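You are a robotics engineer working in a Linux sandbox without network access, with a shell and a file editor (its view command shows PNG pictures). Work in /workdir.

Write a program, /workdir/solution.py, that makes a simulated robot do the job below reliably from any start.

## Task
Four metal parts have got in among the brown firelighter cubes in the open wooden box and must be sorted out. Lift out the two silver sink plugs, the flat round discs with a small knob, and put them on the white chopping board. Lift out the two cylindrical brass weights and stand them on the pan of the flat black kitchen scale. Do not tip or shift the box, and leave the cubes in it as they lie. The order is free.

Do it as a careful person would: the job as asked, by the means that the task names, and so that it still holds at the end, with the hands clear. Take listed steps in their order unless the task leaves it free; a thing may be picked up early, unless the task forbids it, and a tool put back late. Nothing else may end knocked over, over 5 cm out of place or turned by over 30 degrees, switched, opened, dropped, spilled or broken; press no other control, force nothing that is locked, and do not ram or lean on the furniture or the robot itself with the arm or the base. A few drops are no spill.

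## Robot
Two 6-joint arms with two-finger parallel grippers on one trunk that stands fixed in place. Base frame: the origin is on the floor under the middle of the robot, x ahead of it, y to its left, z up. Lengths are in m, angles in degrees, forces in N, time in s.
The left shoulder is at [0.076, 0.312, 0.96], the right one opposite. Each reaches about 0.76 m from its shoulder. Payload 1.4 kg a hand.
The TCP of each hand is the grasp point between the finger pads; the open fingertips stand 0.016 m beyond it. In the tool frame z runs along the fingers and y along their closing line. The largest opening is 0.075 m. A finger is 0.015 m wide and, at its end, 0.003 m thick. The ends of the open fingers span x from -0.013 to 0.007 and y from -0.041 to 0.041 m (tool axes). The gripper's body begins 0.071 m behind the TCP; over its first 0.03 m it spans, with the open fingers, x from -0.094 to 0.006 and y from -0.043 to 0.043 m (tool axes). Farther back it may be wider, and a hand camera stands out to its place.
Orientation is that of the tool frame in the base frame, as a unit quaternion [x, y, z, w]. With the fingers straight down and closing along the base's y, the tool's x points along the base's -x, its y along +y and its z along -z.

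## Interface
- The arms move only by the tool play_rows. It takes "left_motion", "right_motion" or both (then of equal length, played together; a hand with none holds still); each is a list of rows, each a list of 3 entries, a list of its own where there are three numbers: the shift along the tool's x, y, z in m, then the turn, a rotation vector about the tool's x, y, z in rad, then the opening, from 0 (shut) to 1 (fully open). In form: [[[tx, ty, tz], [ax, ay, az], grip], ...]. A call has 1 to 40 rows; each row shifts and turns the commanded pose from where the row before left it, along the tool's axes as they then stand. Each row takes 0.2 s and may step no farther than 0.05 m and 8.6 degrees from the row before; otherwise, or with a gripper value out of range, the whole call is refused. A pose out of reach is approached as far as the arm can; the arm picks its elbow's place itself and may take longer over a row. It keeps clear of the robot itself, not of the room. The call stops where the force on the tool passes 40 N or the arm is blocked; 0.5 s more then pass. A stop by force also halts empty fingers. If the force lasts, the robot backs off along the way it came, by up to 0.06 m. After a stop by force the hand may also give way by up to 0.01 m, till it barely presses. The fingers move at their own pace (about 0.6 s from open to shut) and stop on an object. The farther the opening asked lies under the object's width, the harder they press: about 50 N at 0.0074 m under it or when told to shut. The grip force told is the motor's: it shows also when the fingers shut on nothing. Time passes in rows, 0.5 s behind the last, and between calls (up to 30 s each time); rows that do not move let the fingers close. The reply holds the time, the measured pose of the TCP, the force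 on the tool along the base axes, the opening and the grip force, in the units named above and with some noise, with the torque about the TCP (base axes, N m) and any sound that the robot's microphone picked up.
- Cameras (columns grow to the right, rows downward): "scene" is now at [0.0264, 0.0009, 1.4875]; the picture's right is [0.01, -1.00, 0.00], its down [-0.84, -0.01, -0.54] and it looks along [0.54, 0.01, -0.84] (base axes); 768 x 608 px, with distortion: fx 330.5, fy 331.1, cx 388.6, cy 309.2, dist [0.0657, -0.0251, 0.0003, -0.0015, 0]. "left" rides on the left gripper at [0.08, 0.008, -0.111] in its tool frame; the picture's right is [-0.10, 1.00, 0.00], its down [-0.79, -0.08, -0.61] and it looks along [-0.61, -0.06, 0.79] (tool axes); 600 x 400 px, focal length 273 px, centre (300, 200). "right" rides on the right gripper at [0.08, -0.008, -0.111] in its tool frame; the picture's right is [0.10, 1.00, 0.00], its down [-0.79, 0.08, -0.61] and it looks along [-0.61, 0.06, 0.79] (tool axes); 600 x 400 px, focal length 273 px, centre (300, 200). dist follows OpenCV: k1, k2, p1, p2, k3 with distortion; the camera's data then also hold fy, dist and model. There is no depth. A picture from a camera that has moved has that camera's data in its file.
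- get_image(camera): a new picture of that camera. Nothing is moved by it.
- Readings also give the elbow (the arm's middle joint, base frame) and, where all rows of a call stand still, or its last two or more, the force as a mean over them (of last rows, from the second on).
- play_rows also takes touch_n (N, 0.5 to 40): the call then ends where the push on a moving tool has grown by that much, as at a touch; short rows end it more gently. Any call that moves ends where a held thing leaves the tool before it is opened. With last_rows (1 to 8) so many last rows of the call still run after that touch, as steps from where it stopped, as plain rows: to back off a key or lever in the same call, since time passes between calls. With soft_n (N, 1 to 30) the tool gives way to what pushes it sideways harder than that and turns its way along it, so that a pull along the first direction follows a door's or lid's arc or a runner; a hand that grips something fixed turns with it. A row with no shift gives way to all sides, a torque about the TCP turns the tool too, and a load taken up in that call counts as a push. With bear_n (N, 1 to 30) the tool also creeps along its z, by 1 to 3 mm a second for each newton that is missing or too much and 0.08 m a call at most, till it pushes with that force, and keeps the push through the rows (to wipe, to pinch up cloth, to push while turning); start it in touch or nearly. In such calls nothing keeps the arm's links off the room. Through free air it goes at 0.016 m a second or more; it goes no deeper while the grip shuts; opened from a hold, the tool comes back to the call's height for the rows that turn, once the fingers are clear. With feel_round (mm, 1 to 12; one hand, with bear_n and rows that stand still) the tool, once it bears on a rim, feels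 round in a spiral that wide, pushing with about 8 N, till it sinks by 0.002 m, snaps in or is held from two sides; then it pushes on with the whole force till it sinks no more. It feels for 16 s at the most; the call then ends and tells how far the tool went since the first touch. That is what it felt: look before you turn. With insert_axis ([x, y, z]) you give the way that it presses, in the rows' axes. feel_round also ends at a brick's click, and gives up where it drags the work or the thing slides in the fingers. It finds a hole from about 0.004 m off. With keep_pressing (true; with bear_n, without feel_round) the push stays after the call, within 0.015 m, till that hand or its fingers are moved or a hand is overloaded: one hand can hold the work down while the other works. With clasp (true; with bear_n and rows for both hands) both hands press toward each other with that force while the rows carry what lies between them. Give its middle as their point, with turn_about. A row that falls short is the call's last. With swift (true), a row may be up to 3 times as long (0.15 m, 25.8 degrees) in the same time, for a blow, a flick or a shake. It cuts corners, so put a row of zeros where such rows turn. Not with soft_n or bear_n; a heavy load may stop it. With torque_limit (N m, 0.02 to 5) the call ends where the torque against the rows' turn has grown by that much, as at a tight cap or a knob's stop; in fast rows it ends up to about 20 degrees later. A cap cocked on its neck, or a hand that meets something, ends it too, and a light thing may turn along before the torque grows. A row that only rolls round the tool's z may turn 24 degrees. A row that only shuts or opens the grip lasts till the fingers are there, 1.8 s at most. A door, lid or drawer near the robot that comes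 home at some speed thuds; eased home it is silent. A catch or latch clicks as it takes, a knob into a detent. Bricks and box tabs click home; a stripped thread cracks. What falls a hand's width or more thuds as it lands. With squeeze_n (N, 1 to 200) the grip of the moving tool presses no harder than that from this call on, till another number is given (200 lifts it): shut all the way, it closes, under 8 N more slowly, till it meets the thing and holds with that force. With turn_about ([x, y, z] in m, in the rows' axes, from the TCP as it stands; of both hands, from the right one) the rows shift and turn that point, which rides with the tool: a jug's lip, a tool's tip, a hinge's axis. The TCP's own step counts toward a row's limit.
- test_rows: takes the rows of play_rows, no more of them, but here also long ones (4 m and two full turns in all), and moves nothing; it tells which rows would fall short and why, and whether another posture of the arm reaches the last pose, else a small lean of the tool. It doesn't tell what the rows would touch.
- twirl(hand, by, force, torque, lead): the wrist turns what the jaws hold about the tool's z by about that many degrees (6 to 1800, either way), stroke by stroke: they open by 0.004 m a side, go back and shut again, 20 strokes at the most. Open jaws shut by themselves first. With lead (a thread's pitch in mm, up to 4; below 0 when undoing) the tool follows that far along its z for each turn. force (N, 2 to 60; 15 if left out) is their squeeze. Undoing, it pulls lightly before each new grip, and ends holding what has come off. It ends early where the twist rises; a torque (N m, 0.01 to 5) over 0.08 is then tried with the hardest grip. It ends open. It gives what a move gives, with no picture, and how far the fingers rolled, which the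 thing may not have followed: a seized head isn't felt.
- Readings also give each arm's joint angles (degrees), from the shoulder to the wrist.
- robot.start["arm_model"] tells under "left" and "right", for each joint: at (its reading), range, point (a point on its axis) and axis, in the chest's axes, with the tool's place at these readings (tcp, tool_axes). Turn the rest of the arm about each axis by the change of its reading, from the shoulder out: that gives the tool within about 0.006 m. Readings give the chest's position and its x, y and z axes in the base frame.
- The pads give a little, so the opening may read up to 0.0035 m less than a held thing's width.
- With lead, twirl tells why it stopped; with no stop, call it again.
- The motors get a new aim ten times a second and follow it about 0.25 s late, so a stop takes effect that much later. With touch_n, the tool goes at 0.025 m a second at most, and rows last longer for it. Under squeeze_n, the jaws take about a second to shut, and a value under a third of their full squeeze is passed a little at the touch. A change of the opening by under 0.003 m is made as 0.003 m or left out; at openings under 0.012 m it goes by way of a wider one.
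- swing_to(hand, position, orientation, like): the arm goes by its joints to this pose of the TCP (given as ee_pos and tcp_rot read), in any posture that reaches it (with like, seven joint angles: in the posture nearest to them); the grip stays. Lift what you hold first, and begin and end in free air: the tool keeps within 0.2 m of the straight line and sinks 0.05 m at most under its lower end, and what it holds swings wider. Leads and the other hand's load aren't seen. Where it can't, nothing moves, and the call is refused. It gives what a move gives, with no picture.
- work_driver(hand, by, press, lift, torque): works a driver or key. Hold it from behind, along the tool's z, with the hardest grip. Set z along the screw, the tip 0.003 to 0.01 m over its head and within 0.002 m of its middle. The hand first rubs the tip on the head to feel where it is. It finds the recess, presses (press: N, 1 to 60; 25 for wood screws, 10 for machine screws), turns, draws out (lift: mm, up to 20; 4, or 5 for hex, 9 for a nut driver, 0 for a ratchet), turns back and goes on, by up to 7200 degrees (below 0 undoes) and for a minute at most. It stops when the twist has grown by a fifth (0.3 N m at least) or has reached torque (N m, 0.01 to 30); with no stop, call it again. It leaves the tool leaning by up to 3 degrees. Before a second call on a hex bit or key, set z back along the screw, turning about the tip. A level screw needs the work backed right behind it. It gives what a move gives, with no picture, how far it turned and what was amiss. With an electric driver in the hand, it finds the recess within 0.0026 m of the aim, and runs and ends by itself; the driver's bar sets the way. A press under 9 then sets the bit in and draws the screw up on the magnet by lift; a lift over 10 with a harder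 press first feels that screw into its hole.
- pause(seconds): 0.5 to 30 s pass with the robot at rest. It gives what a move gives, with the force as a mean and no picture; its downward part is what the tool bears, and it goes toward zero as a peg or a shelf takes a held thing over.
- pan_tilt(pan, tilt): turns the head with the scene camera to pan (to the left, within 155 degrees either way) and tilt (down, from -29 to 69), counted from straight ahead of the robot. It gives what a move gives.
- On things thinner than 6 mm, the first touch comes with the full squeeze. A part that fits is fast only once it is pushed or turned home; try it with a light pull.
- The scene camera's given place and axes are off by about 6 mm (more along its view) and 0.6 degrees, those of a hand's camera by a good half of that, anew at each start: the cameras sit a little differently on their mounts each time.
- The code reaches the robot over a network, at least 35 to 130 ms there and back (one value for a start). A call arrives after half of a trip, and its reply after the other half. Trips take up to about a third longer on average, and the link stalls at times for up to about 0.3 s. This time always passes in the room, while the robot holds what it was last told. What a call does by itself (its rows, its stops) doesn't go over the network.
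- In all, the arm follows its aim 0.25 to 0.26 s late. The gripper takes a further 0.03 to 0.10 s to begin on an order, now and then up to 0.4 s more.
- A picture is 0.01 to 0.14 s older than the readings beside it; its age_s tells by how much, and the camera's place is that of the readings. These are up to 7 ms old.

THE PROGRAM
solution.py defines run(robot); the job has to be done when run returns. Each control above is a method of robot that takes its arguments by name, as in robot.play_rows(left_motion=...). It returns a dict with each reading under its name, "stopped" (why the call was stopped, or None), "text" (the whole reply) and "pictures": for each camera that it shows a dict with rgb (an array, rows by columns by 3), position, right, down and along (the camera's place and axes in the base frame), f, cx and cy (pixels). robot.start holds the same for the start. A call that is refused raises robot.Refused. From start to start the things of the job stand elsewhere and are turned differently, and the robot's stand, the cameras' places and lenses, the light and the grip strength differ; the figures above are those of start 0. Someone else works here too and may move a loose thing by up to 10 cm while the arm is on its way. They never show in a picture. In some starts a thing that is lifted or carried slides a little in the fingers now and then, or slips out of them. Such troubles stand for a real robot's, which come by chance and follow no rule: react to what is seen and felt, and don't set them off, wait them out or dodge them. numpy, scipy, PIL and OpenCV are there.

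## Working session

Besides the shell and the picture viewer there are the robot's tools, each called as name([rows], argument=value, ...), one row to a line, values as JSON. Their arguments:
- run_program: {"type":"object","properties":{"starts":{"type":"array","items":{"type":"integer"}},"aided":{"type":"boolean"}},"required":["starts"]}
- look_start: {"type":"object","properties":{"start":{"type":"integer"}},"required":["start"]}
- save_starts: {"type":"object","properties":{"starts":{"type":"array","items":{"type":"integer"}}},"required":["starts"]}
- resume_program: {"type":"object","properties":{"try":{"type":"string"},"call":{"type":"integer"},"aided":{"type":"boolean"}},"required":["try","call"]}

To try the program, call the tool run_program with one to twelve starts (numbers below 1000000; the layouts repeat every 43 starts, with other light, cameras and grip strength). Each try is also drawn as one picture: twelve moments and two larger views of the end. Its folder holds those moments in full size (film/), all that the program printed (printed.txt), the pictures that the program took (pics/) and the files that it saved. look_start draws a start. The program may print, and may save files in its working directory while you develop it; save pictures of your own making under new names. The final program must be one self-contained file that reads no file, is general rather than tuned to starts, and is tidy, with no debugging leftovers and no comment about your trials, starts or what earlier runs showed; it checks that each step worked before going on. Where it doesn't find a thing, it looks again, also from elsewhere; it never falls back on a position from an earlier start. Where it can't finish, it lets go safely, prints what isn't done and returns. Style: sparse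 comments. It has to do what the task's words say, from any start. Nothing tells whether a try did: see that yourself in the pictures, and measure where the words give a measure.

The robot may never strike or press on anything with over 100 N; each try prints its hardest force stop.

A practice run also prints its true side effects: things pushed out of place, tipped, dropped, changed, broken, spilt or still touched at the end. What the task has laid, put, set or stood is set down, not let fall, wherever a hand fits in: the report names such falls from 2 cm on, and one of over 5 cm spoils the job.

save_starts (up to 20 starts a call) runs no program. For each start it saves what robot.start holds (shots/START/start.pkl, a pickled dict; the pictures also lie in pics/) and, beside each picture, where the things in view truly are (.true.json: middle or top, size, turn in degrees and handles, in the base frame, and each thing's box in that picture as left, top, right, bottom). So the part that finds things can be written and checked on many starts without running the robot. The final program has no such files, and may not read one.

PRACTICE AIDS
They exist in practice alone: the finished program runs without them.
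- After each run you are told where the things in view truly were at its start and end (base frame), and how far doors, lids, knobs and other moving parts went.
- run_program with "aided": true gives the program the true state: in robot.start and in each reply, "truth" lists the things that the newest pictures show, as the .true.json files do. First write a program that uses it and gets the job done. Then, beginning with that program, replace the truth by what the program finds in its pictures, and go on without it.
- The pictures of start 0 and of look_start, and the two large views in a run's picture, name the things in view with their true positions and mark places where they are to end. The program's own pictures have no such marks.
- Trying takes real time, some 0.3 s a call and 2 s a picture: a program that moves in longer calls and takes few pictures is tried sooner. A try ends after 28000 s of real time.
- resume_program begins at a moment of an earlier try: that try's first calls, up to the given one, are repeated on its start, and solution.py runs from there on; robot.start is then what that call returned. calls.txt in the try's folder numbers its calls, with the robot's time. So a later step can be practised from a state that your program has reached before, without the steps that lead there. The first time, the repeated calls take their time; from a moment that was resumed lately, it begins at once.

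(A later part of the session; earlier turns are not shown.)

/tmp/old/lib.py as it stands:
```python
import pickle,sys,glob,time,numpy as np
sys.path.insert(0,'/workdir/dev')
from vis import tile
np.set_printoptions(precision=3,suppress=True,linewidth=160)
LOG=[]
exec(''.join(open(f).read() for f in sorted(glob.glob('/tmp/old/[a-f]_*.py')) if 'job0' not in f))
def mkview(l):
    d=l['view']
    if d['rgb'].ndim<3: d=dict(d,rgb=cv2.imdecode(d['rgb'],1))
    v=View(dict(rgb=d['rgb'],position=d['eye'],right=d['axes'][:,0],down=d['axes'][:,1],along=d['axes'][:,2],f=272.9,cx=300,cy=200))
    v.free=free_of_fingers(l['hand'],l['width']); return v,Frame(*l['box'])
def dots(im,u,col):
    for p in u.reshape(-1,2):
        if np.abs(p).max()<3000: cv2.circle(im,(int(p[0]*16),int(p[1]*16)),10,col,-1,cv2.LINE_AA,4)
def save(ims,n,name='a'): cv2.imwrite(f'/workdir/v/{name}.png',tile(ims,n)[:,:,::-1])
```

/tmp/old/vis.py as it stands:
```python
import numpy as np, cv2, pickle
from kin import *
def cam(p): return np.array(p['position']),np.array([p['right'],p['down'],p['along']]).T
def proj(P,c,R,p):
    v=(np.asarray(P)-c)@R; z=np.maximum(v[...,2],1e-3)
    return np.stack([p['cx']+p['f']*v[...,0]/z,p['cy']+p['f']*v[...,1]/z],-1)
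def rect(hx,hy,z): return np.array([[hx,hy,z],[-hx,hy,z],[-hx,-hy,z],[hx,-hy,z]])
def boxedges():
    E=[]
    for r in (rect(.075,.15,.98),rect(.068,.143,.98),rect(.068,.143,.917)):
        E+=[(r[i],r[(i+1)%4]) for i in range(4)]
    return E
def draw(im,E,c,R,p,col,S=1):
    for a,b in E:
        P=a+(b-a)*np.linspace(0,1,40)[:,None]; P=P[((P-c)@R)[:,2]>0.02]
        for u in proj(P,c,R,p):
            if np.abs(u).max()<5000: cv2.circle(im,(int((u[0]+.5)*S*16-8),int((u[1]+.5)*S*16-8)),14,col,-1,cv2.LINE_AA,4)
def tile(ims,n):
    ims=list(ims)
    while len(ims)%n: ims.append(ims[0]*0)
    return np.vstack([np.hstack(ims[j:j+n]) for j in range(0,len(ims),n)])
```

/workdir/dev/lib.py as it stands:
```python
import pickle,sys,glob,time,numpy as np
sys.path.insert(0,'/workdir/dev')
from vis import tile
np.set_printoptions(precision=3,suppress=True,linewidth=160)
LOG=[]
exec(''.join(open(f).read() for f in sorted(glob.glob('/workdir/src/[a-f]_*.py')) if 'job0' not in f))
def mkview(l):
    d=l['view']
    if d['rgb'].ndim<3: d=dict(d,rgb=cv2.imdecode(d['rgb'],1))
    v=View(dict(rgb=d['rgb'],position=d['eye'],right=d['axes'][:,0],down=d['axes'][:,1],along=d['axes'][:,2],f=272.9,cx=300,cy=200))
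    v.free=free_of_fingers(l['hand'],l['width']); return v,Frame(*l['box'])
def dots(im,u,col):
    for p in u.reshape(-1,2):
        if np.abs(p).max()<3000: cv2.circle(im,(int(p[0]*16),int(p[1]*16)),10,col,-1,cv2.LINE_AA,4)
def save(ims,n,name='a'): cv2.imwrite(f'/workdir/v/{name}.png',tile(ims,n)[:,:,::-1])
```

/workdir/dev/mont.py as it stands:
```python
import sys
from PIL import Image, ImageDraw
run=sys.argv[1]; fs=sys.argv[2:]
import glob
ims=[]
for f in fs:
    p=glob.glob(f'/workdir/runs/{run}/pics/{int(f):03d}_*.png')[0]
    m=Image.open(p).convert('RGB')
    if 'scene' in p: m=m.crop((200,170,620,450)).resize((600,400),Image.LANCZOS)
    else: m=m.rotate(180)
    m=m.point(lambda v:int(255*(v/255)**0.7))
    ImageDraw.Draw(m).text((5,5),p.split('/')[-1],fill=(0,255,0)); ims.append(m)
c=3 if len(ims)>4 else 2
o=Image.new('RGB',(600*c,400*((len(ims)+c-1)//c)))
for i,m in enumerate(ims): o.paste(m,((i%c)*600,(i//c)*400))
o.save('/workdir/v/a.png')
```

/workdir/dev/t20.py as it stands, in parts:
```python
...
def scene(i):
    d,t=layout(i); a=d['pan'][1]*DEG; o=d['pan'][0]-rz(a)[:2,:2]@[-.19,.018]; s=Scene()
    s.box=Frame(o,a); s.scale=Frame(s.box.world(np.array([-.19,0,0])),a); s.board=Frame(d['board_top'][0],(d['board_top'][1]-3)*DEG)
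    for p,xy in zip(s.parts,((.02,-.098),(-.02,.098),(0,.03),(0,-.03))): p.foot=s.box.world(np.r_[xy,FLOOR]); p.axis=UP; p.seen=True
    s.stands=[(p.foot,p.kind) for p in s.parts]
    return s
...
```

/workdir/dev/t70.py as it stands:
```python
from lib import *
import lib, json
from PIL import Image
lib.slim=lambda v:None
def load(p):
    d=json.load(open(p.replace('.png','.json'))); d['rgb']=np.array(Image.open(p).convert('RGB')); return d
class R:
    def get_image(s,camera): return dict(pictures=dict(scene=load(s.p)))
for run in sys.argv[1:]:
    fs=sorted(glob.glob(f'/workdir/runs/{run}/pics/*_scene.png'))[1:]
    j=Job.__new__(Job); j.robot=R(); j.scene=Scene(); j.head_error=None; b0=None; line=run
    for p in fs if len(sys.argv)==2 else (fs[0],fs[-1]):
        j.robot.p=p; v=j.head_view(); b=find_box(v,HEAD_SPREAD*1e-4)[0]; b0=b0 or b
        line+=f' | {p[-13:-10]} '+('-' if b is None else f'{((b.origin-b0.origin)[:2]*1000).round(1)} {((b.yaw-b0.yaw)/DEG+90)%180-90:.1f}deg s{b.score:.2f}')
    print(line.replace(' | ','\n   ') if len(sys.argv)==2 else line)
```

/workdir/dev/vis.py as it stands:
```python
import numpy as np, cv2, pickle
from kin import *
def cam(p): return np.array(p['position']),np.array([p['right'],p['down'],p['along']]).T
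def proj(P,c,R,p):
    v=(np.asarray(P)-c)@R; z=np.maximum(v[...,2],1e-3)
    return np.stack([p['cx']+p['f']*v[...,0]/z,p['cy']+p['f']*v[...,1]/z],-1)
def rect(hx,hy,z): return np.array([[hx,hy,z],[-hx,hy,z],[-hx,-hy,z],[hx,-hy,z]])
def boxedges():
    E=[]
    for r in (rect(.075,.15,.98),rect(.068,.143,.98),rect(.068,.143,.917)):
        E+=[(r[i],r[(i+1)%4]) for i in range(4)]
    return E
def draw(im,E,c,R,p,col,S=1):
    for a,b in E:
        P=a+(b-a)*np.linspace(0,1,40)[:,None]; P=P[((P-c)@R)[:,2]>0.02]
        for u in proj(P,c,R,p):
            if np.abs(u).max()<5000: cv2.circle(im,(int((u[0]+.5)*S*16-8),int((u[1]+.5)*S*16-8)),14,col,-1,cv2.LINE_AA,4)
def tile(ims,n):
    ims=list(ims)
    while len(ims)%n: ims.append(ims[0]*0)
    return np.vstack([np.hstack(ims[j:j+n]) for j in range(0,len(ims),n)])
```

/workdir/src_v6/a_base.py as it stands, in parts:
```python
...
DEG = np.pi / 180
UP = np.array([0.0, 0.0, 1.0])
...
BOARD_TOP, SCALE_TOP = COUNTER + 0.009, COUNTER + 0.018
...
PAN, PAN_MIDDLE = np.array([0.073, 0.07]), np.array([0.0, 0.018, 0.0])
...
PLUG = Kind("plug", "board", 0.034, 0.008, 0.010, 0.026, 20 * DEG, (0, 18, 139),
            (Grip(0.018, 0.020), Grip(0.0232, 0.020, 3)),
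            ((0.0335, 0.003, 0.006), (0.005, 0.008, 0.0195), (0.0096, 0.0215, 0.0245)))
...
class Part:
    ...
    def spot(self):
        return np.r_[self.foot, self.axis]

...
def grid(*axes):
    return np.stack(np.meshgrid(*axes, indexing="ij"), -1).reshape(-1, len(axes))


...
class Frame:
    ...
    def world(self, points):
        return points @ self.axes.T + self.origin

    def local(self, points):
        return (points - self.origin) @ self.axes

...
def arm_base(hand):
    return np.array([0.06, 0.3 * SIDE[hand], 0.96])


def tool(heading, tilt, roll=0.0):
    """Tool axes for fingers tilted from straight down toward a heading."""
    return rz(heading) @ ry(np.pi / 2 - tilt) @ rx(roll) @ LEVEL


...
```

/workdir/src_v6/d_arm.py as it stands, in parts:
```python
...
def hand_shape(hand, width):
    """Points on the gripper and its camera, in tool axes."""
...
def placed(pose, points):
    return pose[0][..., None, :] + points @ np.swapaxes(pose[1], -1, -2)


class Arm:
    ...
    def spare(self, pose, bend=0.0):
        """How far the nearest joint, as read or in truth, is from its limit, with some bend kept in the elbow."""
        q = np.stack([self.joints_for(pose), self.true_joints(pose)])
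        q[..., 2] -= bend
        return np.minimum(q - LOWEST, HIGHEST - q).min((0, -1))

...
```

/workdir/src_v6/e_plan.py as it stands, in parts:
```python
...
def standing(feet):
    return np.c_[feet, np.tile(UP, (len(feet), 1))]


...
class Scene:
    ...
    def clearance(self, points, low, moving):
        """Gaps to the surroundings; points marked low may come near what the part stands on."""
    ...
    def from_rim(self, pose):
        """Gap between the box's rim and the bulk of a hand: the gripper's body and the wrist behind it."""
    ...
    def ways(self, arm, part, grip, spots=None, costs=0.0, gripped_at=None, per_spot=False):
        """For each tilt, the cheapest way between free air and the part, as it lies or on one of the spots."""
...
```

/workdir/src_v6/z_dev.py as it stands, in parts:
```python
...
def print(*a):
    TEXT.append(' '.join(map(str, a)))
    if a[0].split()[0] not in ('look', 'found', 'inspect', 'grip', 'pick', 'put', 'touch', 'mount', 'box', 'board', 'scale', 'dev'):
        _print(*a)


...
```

```bash
cd /workdir; ls runs/056_start255/pics/*.png | sed 's/.*\///; s/.png//' | tr '\n' ' '; cd dev; python3 t70.py $(cd ../runs; ls -d 056_*) 2>&1 | grep '^056'
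```

```text
000_left 000_right 000_scene 007_scene 008_scene 011_left 014_left 016_left 021_right 024_right 026_right 030_right 036_right 068_scene 101_scene 104_right 109_left 115_left 145_scene 148_left 151_left 154_left 157_left 159_left 161_left 166_right 168_right 170_right 175_left 180_left 209_scene 212_left 214_left 216_left 220_left 222_left 224_left 229_right 231_right 233_right 237_right 242_right 278_scene 308_scene 311_right 316_left 321_left 347_scene 369_scene 372_right 377_left 382_left 413_scene 438_scene 441_left 446_right 448_right 450_right 455_right 483_scene 512_scene 515_right 517_right 519_right 523_right 525_right 527_right 532_right 564_scene 592_scene 595_left 056_start244 | 007 [0. 0.] 0.0deg s1.00 | 395 [-0.2  0.1] -0.0deg s0.99
056_start245 | 007 [0. 0.] 0.0deg s1.00 | 400 [-0.3  0.1] -0.1deg s1.00
056_start246 | 007 [0. 0.] 0.0deg s1.00 | 390 [-0.2  0.1] -0.0deg s1.00
056_start247 | 007 [0. 0.] 0.0deg s1.00 | 334 [-0.2  0.1] 0.1deg s1.00
056_start248 | 007 [0. 0.] 0.0deg s1.00 | 407 [-0.3 -0. ] -0.1deg s1.00
056_start249 | 007 [0. 0.] 0.0deg s1.00 | 300 [-0.   0.1] -0.0deg s1.00
056_start250 | 007 [0. 0.] 0.0deg s1.00 | 411 [-0.1 -0.1] 0.0deg s0.99
056_start251 | 007 [0. 0.] 0.0deg s1.00 | 387 [-0.2  0.1] -0.0deg s1.00
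056_start252 | 007 [0. 0.] 0.0deg s1.00 | 402 [-0.2  0. ] 0.0deg s1.00
056_start253 | 007 [0. 0.] 0.0deg s1.00 | 396 [-0.1 -0. ] 0.0deg s1.00
056_start254 | 007 [0. 0.] 0.0deg s1.00 | 584 [-0.2  0. ] -0.0deg s1.00
056_start255 | 007 [0. 0.] 0.0deg s0.93 | 592 [-0.2 -0.1] -0.1deg s0.97
```

View /workdir/runs/056_start255/film.png

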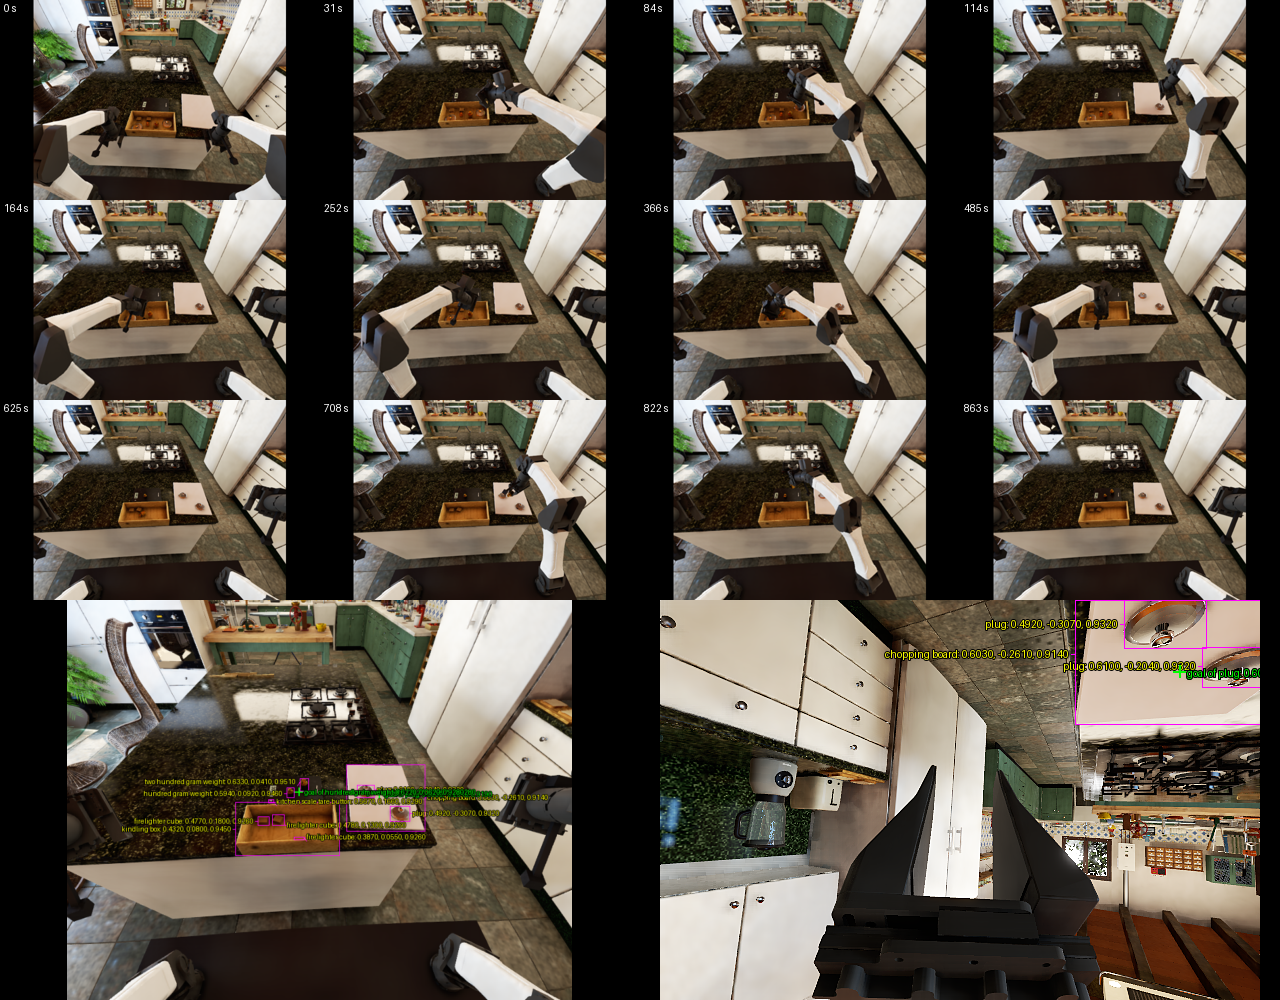

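```bash
cd /workdir; python3 dev/mont.py 056_start255 109 148 175 212 237 316 377 446 455
```

```text
(no output)
```

View /workdir/v/a.png

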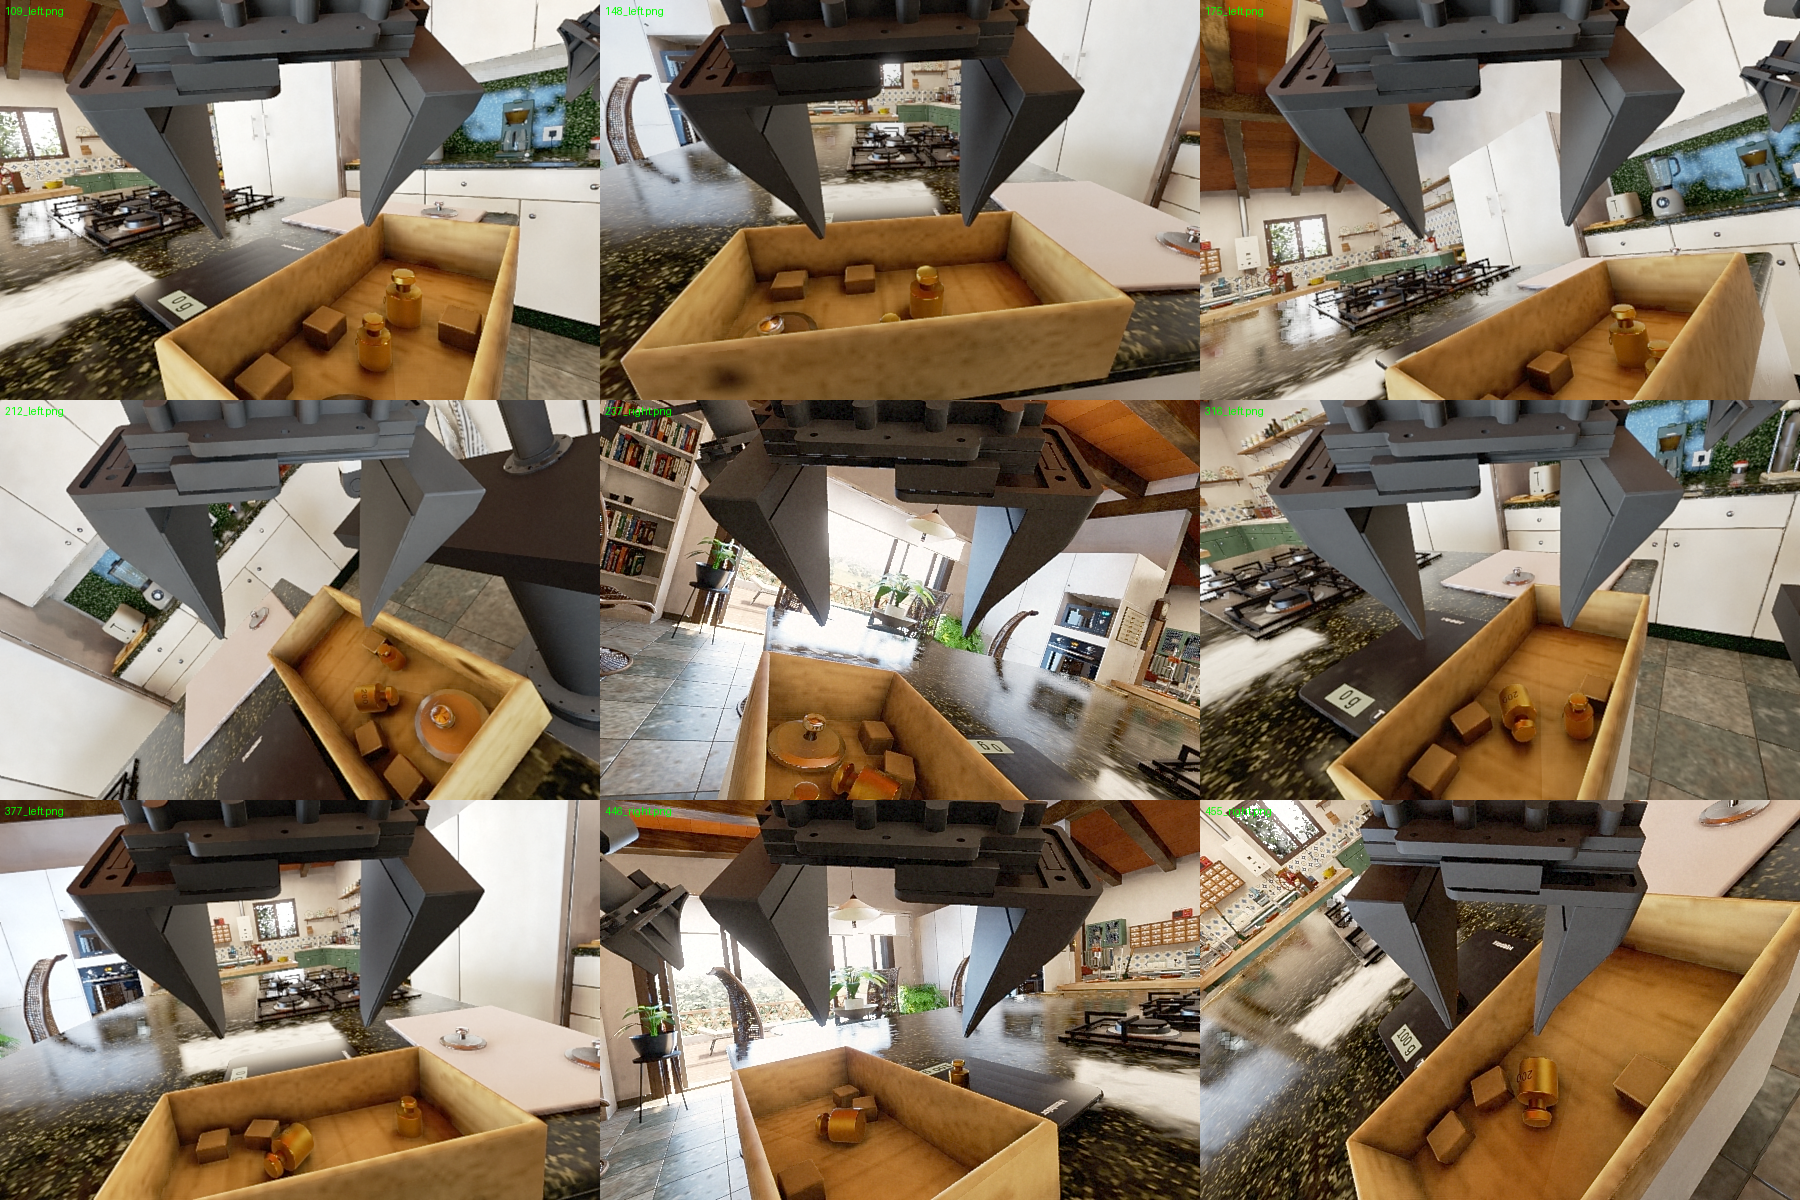

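```bash
cd /workdir/dev; export OMP_NUM_THREADS=1 OPENBLAS_NUM_THREADS=1; cat > t94.py <<'EOF'
from t20 import *
import lib
for i in (12,19,34):
    s=scene(i); print('layout',i,'box',s.box.origin[:2].round(3),round(s.box.yaw/DEG),'pan',s.scale.world(PAN_MIDDLE)[:2].round(3))
    for p in s.parts: p.seen=0
    for p,n in zip(s.parts,'pPHL'):
        f0=p.foot.copy(); line=f'  {n} {f0[:2].round(3)} D '+'/'.join(f'{np.linalg.norm((f0-arm_base(a.hand))[:2]):.3f}' for a in arms)
        # least cost of a pick where it stands, and after a shift along the box
        for d in (0,0.02,0.04,0.06,0.08,0.1):
            p.foot=f0+d*s.box.axes[:,1]
            cs=[(w.cost,a.hand[0]) for a in arms for g in p.kind.grips[-1:] + p.kind.grips[:1] for w in s.ways(a,p,g)]
            line+=f' | {d}: '+(f'{min(cs)[0]:.0f}{min(cs)[1]}' if cs else '-')
        p.foot=f0
        # closed fingertips behind the part
        best=[]
        for a in arms:
            sw,t,r=grid(np.arange(-88,89,8)*DEG,np.arange(20,82,2)*DEG,np.arange(-160,161,10)*DEG).T
            tip=f0-s.box.axes[:,1]*(p.kind.knob+0.008 if p.kind is PLUG else p.kind.radius+0.006)+UP*(0.013 if p.kind is PLUG else 0.008)
            R=tool(np.arctan2(*(tip-arm_base(a.hand))[1::-1])+sw,t,r); P=tip-R@[0.005,0,0.016]
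            ok=a.spare((P,R))>0
            if ok.any():
                h=hand_shape(a.hand,0.0); pose=(P[ok],R[ok]); g=np.minimum(s.clearance(placed(pose,h),h[:,2]>-0.022,p).min(1),s.from_rim(pose))
                k=g.argmax(); best.append(f'{a.hand[0]} gap {g[k]*1000:.0f} t{t[ok][k]/DEG:.0f} r{r[ok][k]/DEG:.0f} s{sw[ok][k]/DEG:.0f}')
        print(line,' || hook:',best,flush=True)
    for p,n in zip(s.parts[2:],'HL'):
        xy=grid(*[np.arange(-0.056,0.057,0.014)]*2); spots=standing(s.scale.world(np.c_[xy,np.full(len(xy),SCALE_TOP)]+PAN_MIDDLE))
        ws=[w for a in arms for w in s.ways(a,p,p.kind.grips[-1],spots,per_spot=True)]; d={}
        for w in ws: k=tuple(((s.scale.local(w.spot[:3])-PAN_MIDDLE)[:2]*1000).round().astype(int).tolist()); d[k]=min(d.get(k,(99,)),(round(float(w.cost),1),round(w.angle/DEG)))
        print('  pan',n,sorted(d.items(),key=lambda e:e[1])[:8],len(d))
EOF
timeout 560 python3 t94.py
```

```text
layout 12 box [0.7   0.007] 135 pan [ 0.822 -0.14 ]
  p [0.756 0.091] D 0.726/0.798 | 0: - | 0.02: - | 0.04: - | 0.06: - | 0.08: - | 0.1: -  || hook: ['l gap -2 t62 r70 s-24']
  P [ 0.645 -0.076] D 0.696/0.626 | 0: 9r | 0.02: - | 0.04: 8r | 0.06: 11r | 0.08: 0r | 0.1: 0r  || hook: ['l gap 2 t58 r0 s-8', 'r gap 11 t46 r-20 s-8']
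  H [ 0.679 -0.014] D 0.694/0.682 | 0: 2l | 0.02: 0r | 0.04: 0r | 0.06: 0r | 0.08: 3l | 0.1: -  || hook: ['l gap -3 t64 r-100 s-16', 'r gap 6 t50 r70 s-16']
  L [0.722 0.028] D 0.715/0.739 | 0: - | 0.02: 11l | 0.04: 7l | 0.06: 4l | 0.08: 1r | 0.1: 0r  || hook: ['l gap -3 t66 r50 s-24', 'r gap -10 t62 r90 s-16']
  pan H [((56, 56), (1.0, 64)), ((42, 56), (1.7, 64)), ((56, 42), (4.7, 66))] 3
  pan L [((56, 56), (3.7, 62)), ((42, 56), (6.6, 64))] 2
layout 19 box [0.696 0.003] 135 pan [ 0.818 -0.144]
  p [0.752 0.087] D 0.724/0.792 | 0: - | 0.02: - | 0.04: - | 0.06: - | 0.08: - | 0.1: -  || hook: ['l gap -2 t62 r70 s-24']
  P [ 0.641 -0.08 ] D 0.695/0.621 | 0: 9r | 0.02: - | 0.04: 8r | 0.06: - | 0.08: 0r | 0.1: 0r  || hook: ['l gap 2 t58 r0 s-8', 'r gap 13 t44 r-30 s-8']
  H [ 0.675 -0.018] D 0.693/0.677 | 0: 2l | 0.02: 0r | 0.04: 0r | 0.06: 0r | 0.08: 3l | 0.1: -  || hook: ['l gap -3 t64 r-100 s-16', 'r gap 6 t50 r70 s-16']
  L [0.718 0.024] D 0.713/0.733 | 0: 12l | 0.02: 7l | 0.04: 5l | 0.06: 4l | 0.08: 0r | 0.1: 0r  || hook: ['l gap -3 t64 r-100 s-16', 'r gap -6 t60 r90 s-16']
  pan H [((42, 56), (0.9, 64)), ((56, 56), (0.9, 64)), ((56, 42), (2.6, 64)), ((28, 56), (3.3, 66)), ((42, 42), (3.8, 66)), ((56, 28), (11.2, 68))] 6
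  pan L [((56, 56), (3.1, 62)), ((42, 56), (4.5, 64)), ((56, 42), (6.9, 64))] 3
layout 34 box [0.679 0.07 ] 135 pan [ 0.801 -0.077]
  p [0.735 0.154] D 0.690/0.813 | 0: - | 0.02: - | 0.04: - | 0.06: 16l | 0.08: 13l | 0.1: 10l  || hook: ['l gap -2 t62 r70 s-32']
  P [ 0.624 -0.013] D 0.645/0.633 | 0: 1l | 0.02: 8l | 0.04: 5l | 0.06: 13r | 0.08: 0r | 0.1: 0r  || hook: ['l gap 17 t48 r0 s-16', 'r gap 7 t48 r-20 s-8']
  H [0.658 0.049] D 0.649/0.692 | 0: 0l | 0.02: 0l | 0.04: 0l | 0.06: 0l | 0.08: 1l | 0.1: 10l  || hook: ['l gap 10 t50 r30 s16', 'r gap -0 t54 r70 s-24']
  L [0.701 0.091] D 0.674/0.751 | 0: 1l | 0.02: 1l | 0.04: 1l | 0.06: 1l | 0.08: 0l | 0.1: 0l  || hook: ['l gap 6 t56 r30 s16', 'r gap -17 t66 r90 s-16']
  pan H [((56, 56), (0.7, 64)), ((42, 56), (0.7, 66)), ((28, 56), (1.1, 66)), ((56, 42), (1.2, 66)), ((42, 42), (1.4, 68)), ((14, 56), (1.7, 68))] 6
  pan L [((42, 56), (1.5, 64)), ((56, 56), (1.7, 62)), ((28, 56), (2.4, 66)), ((42, 42), (2.9, 66)), ((56, 42), (4.5, 66)), ((14, 56), (10.5, 68)), ((28, 42), (10.9, 68))] 7
```

```bash
cd /workdir; md5sum solution.py src_v6/solution_final.py
```

```text
a24dcaea89eca85fe5b4ff73acced794  solution.py
a24dcaea89eca85fe5b4ff73acced794  src_v6/solution_final.py
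```

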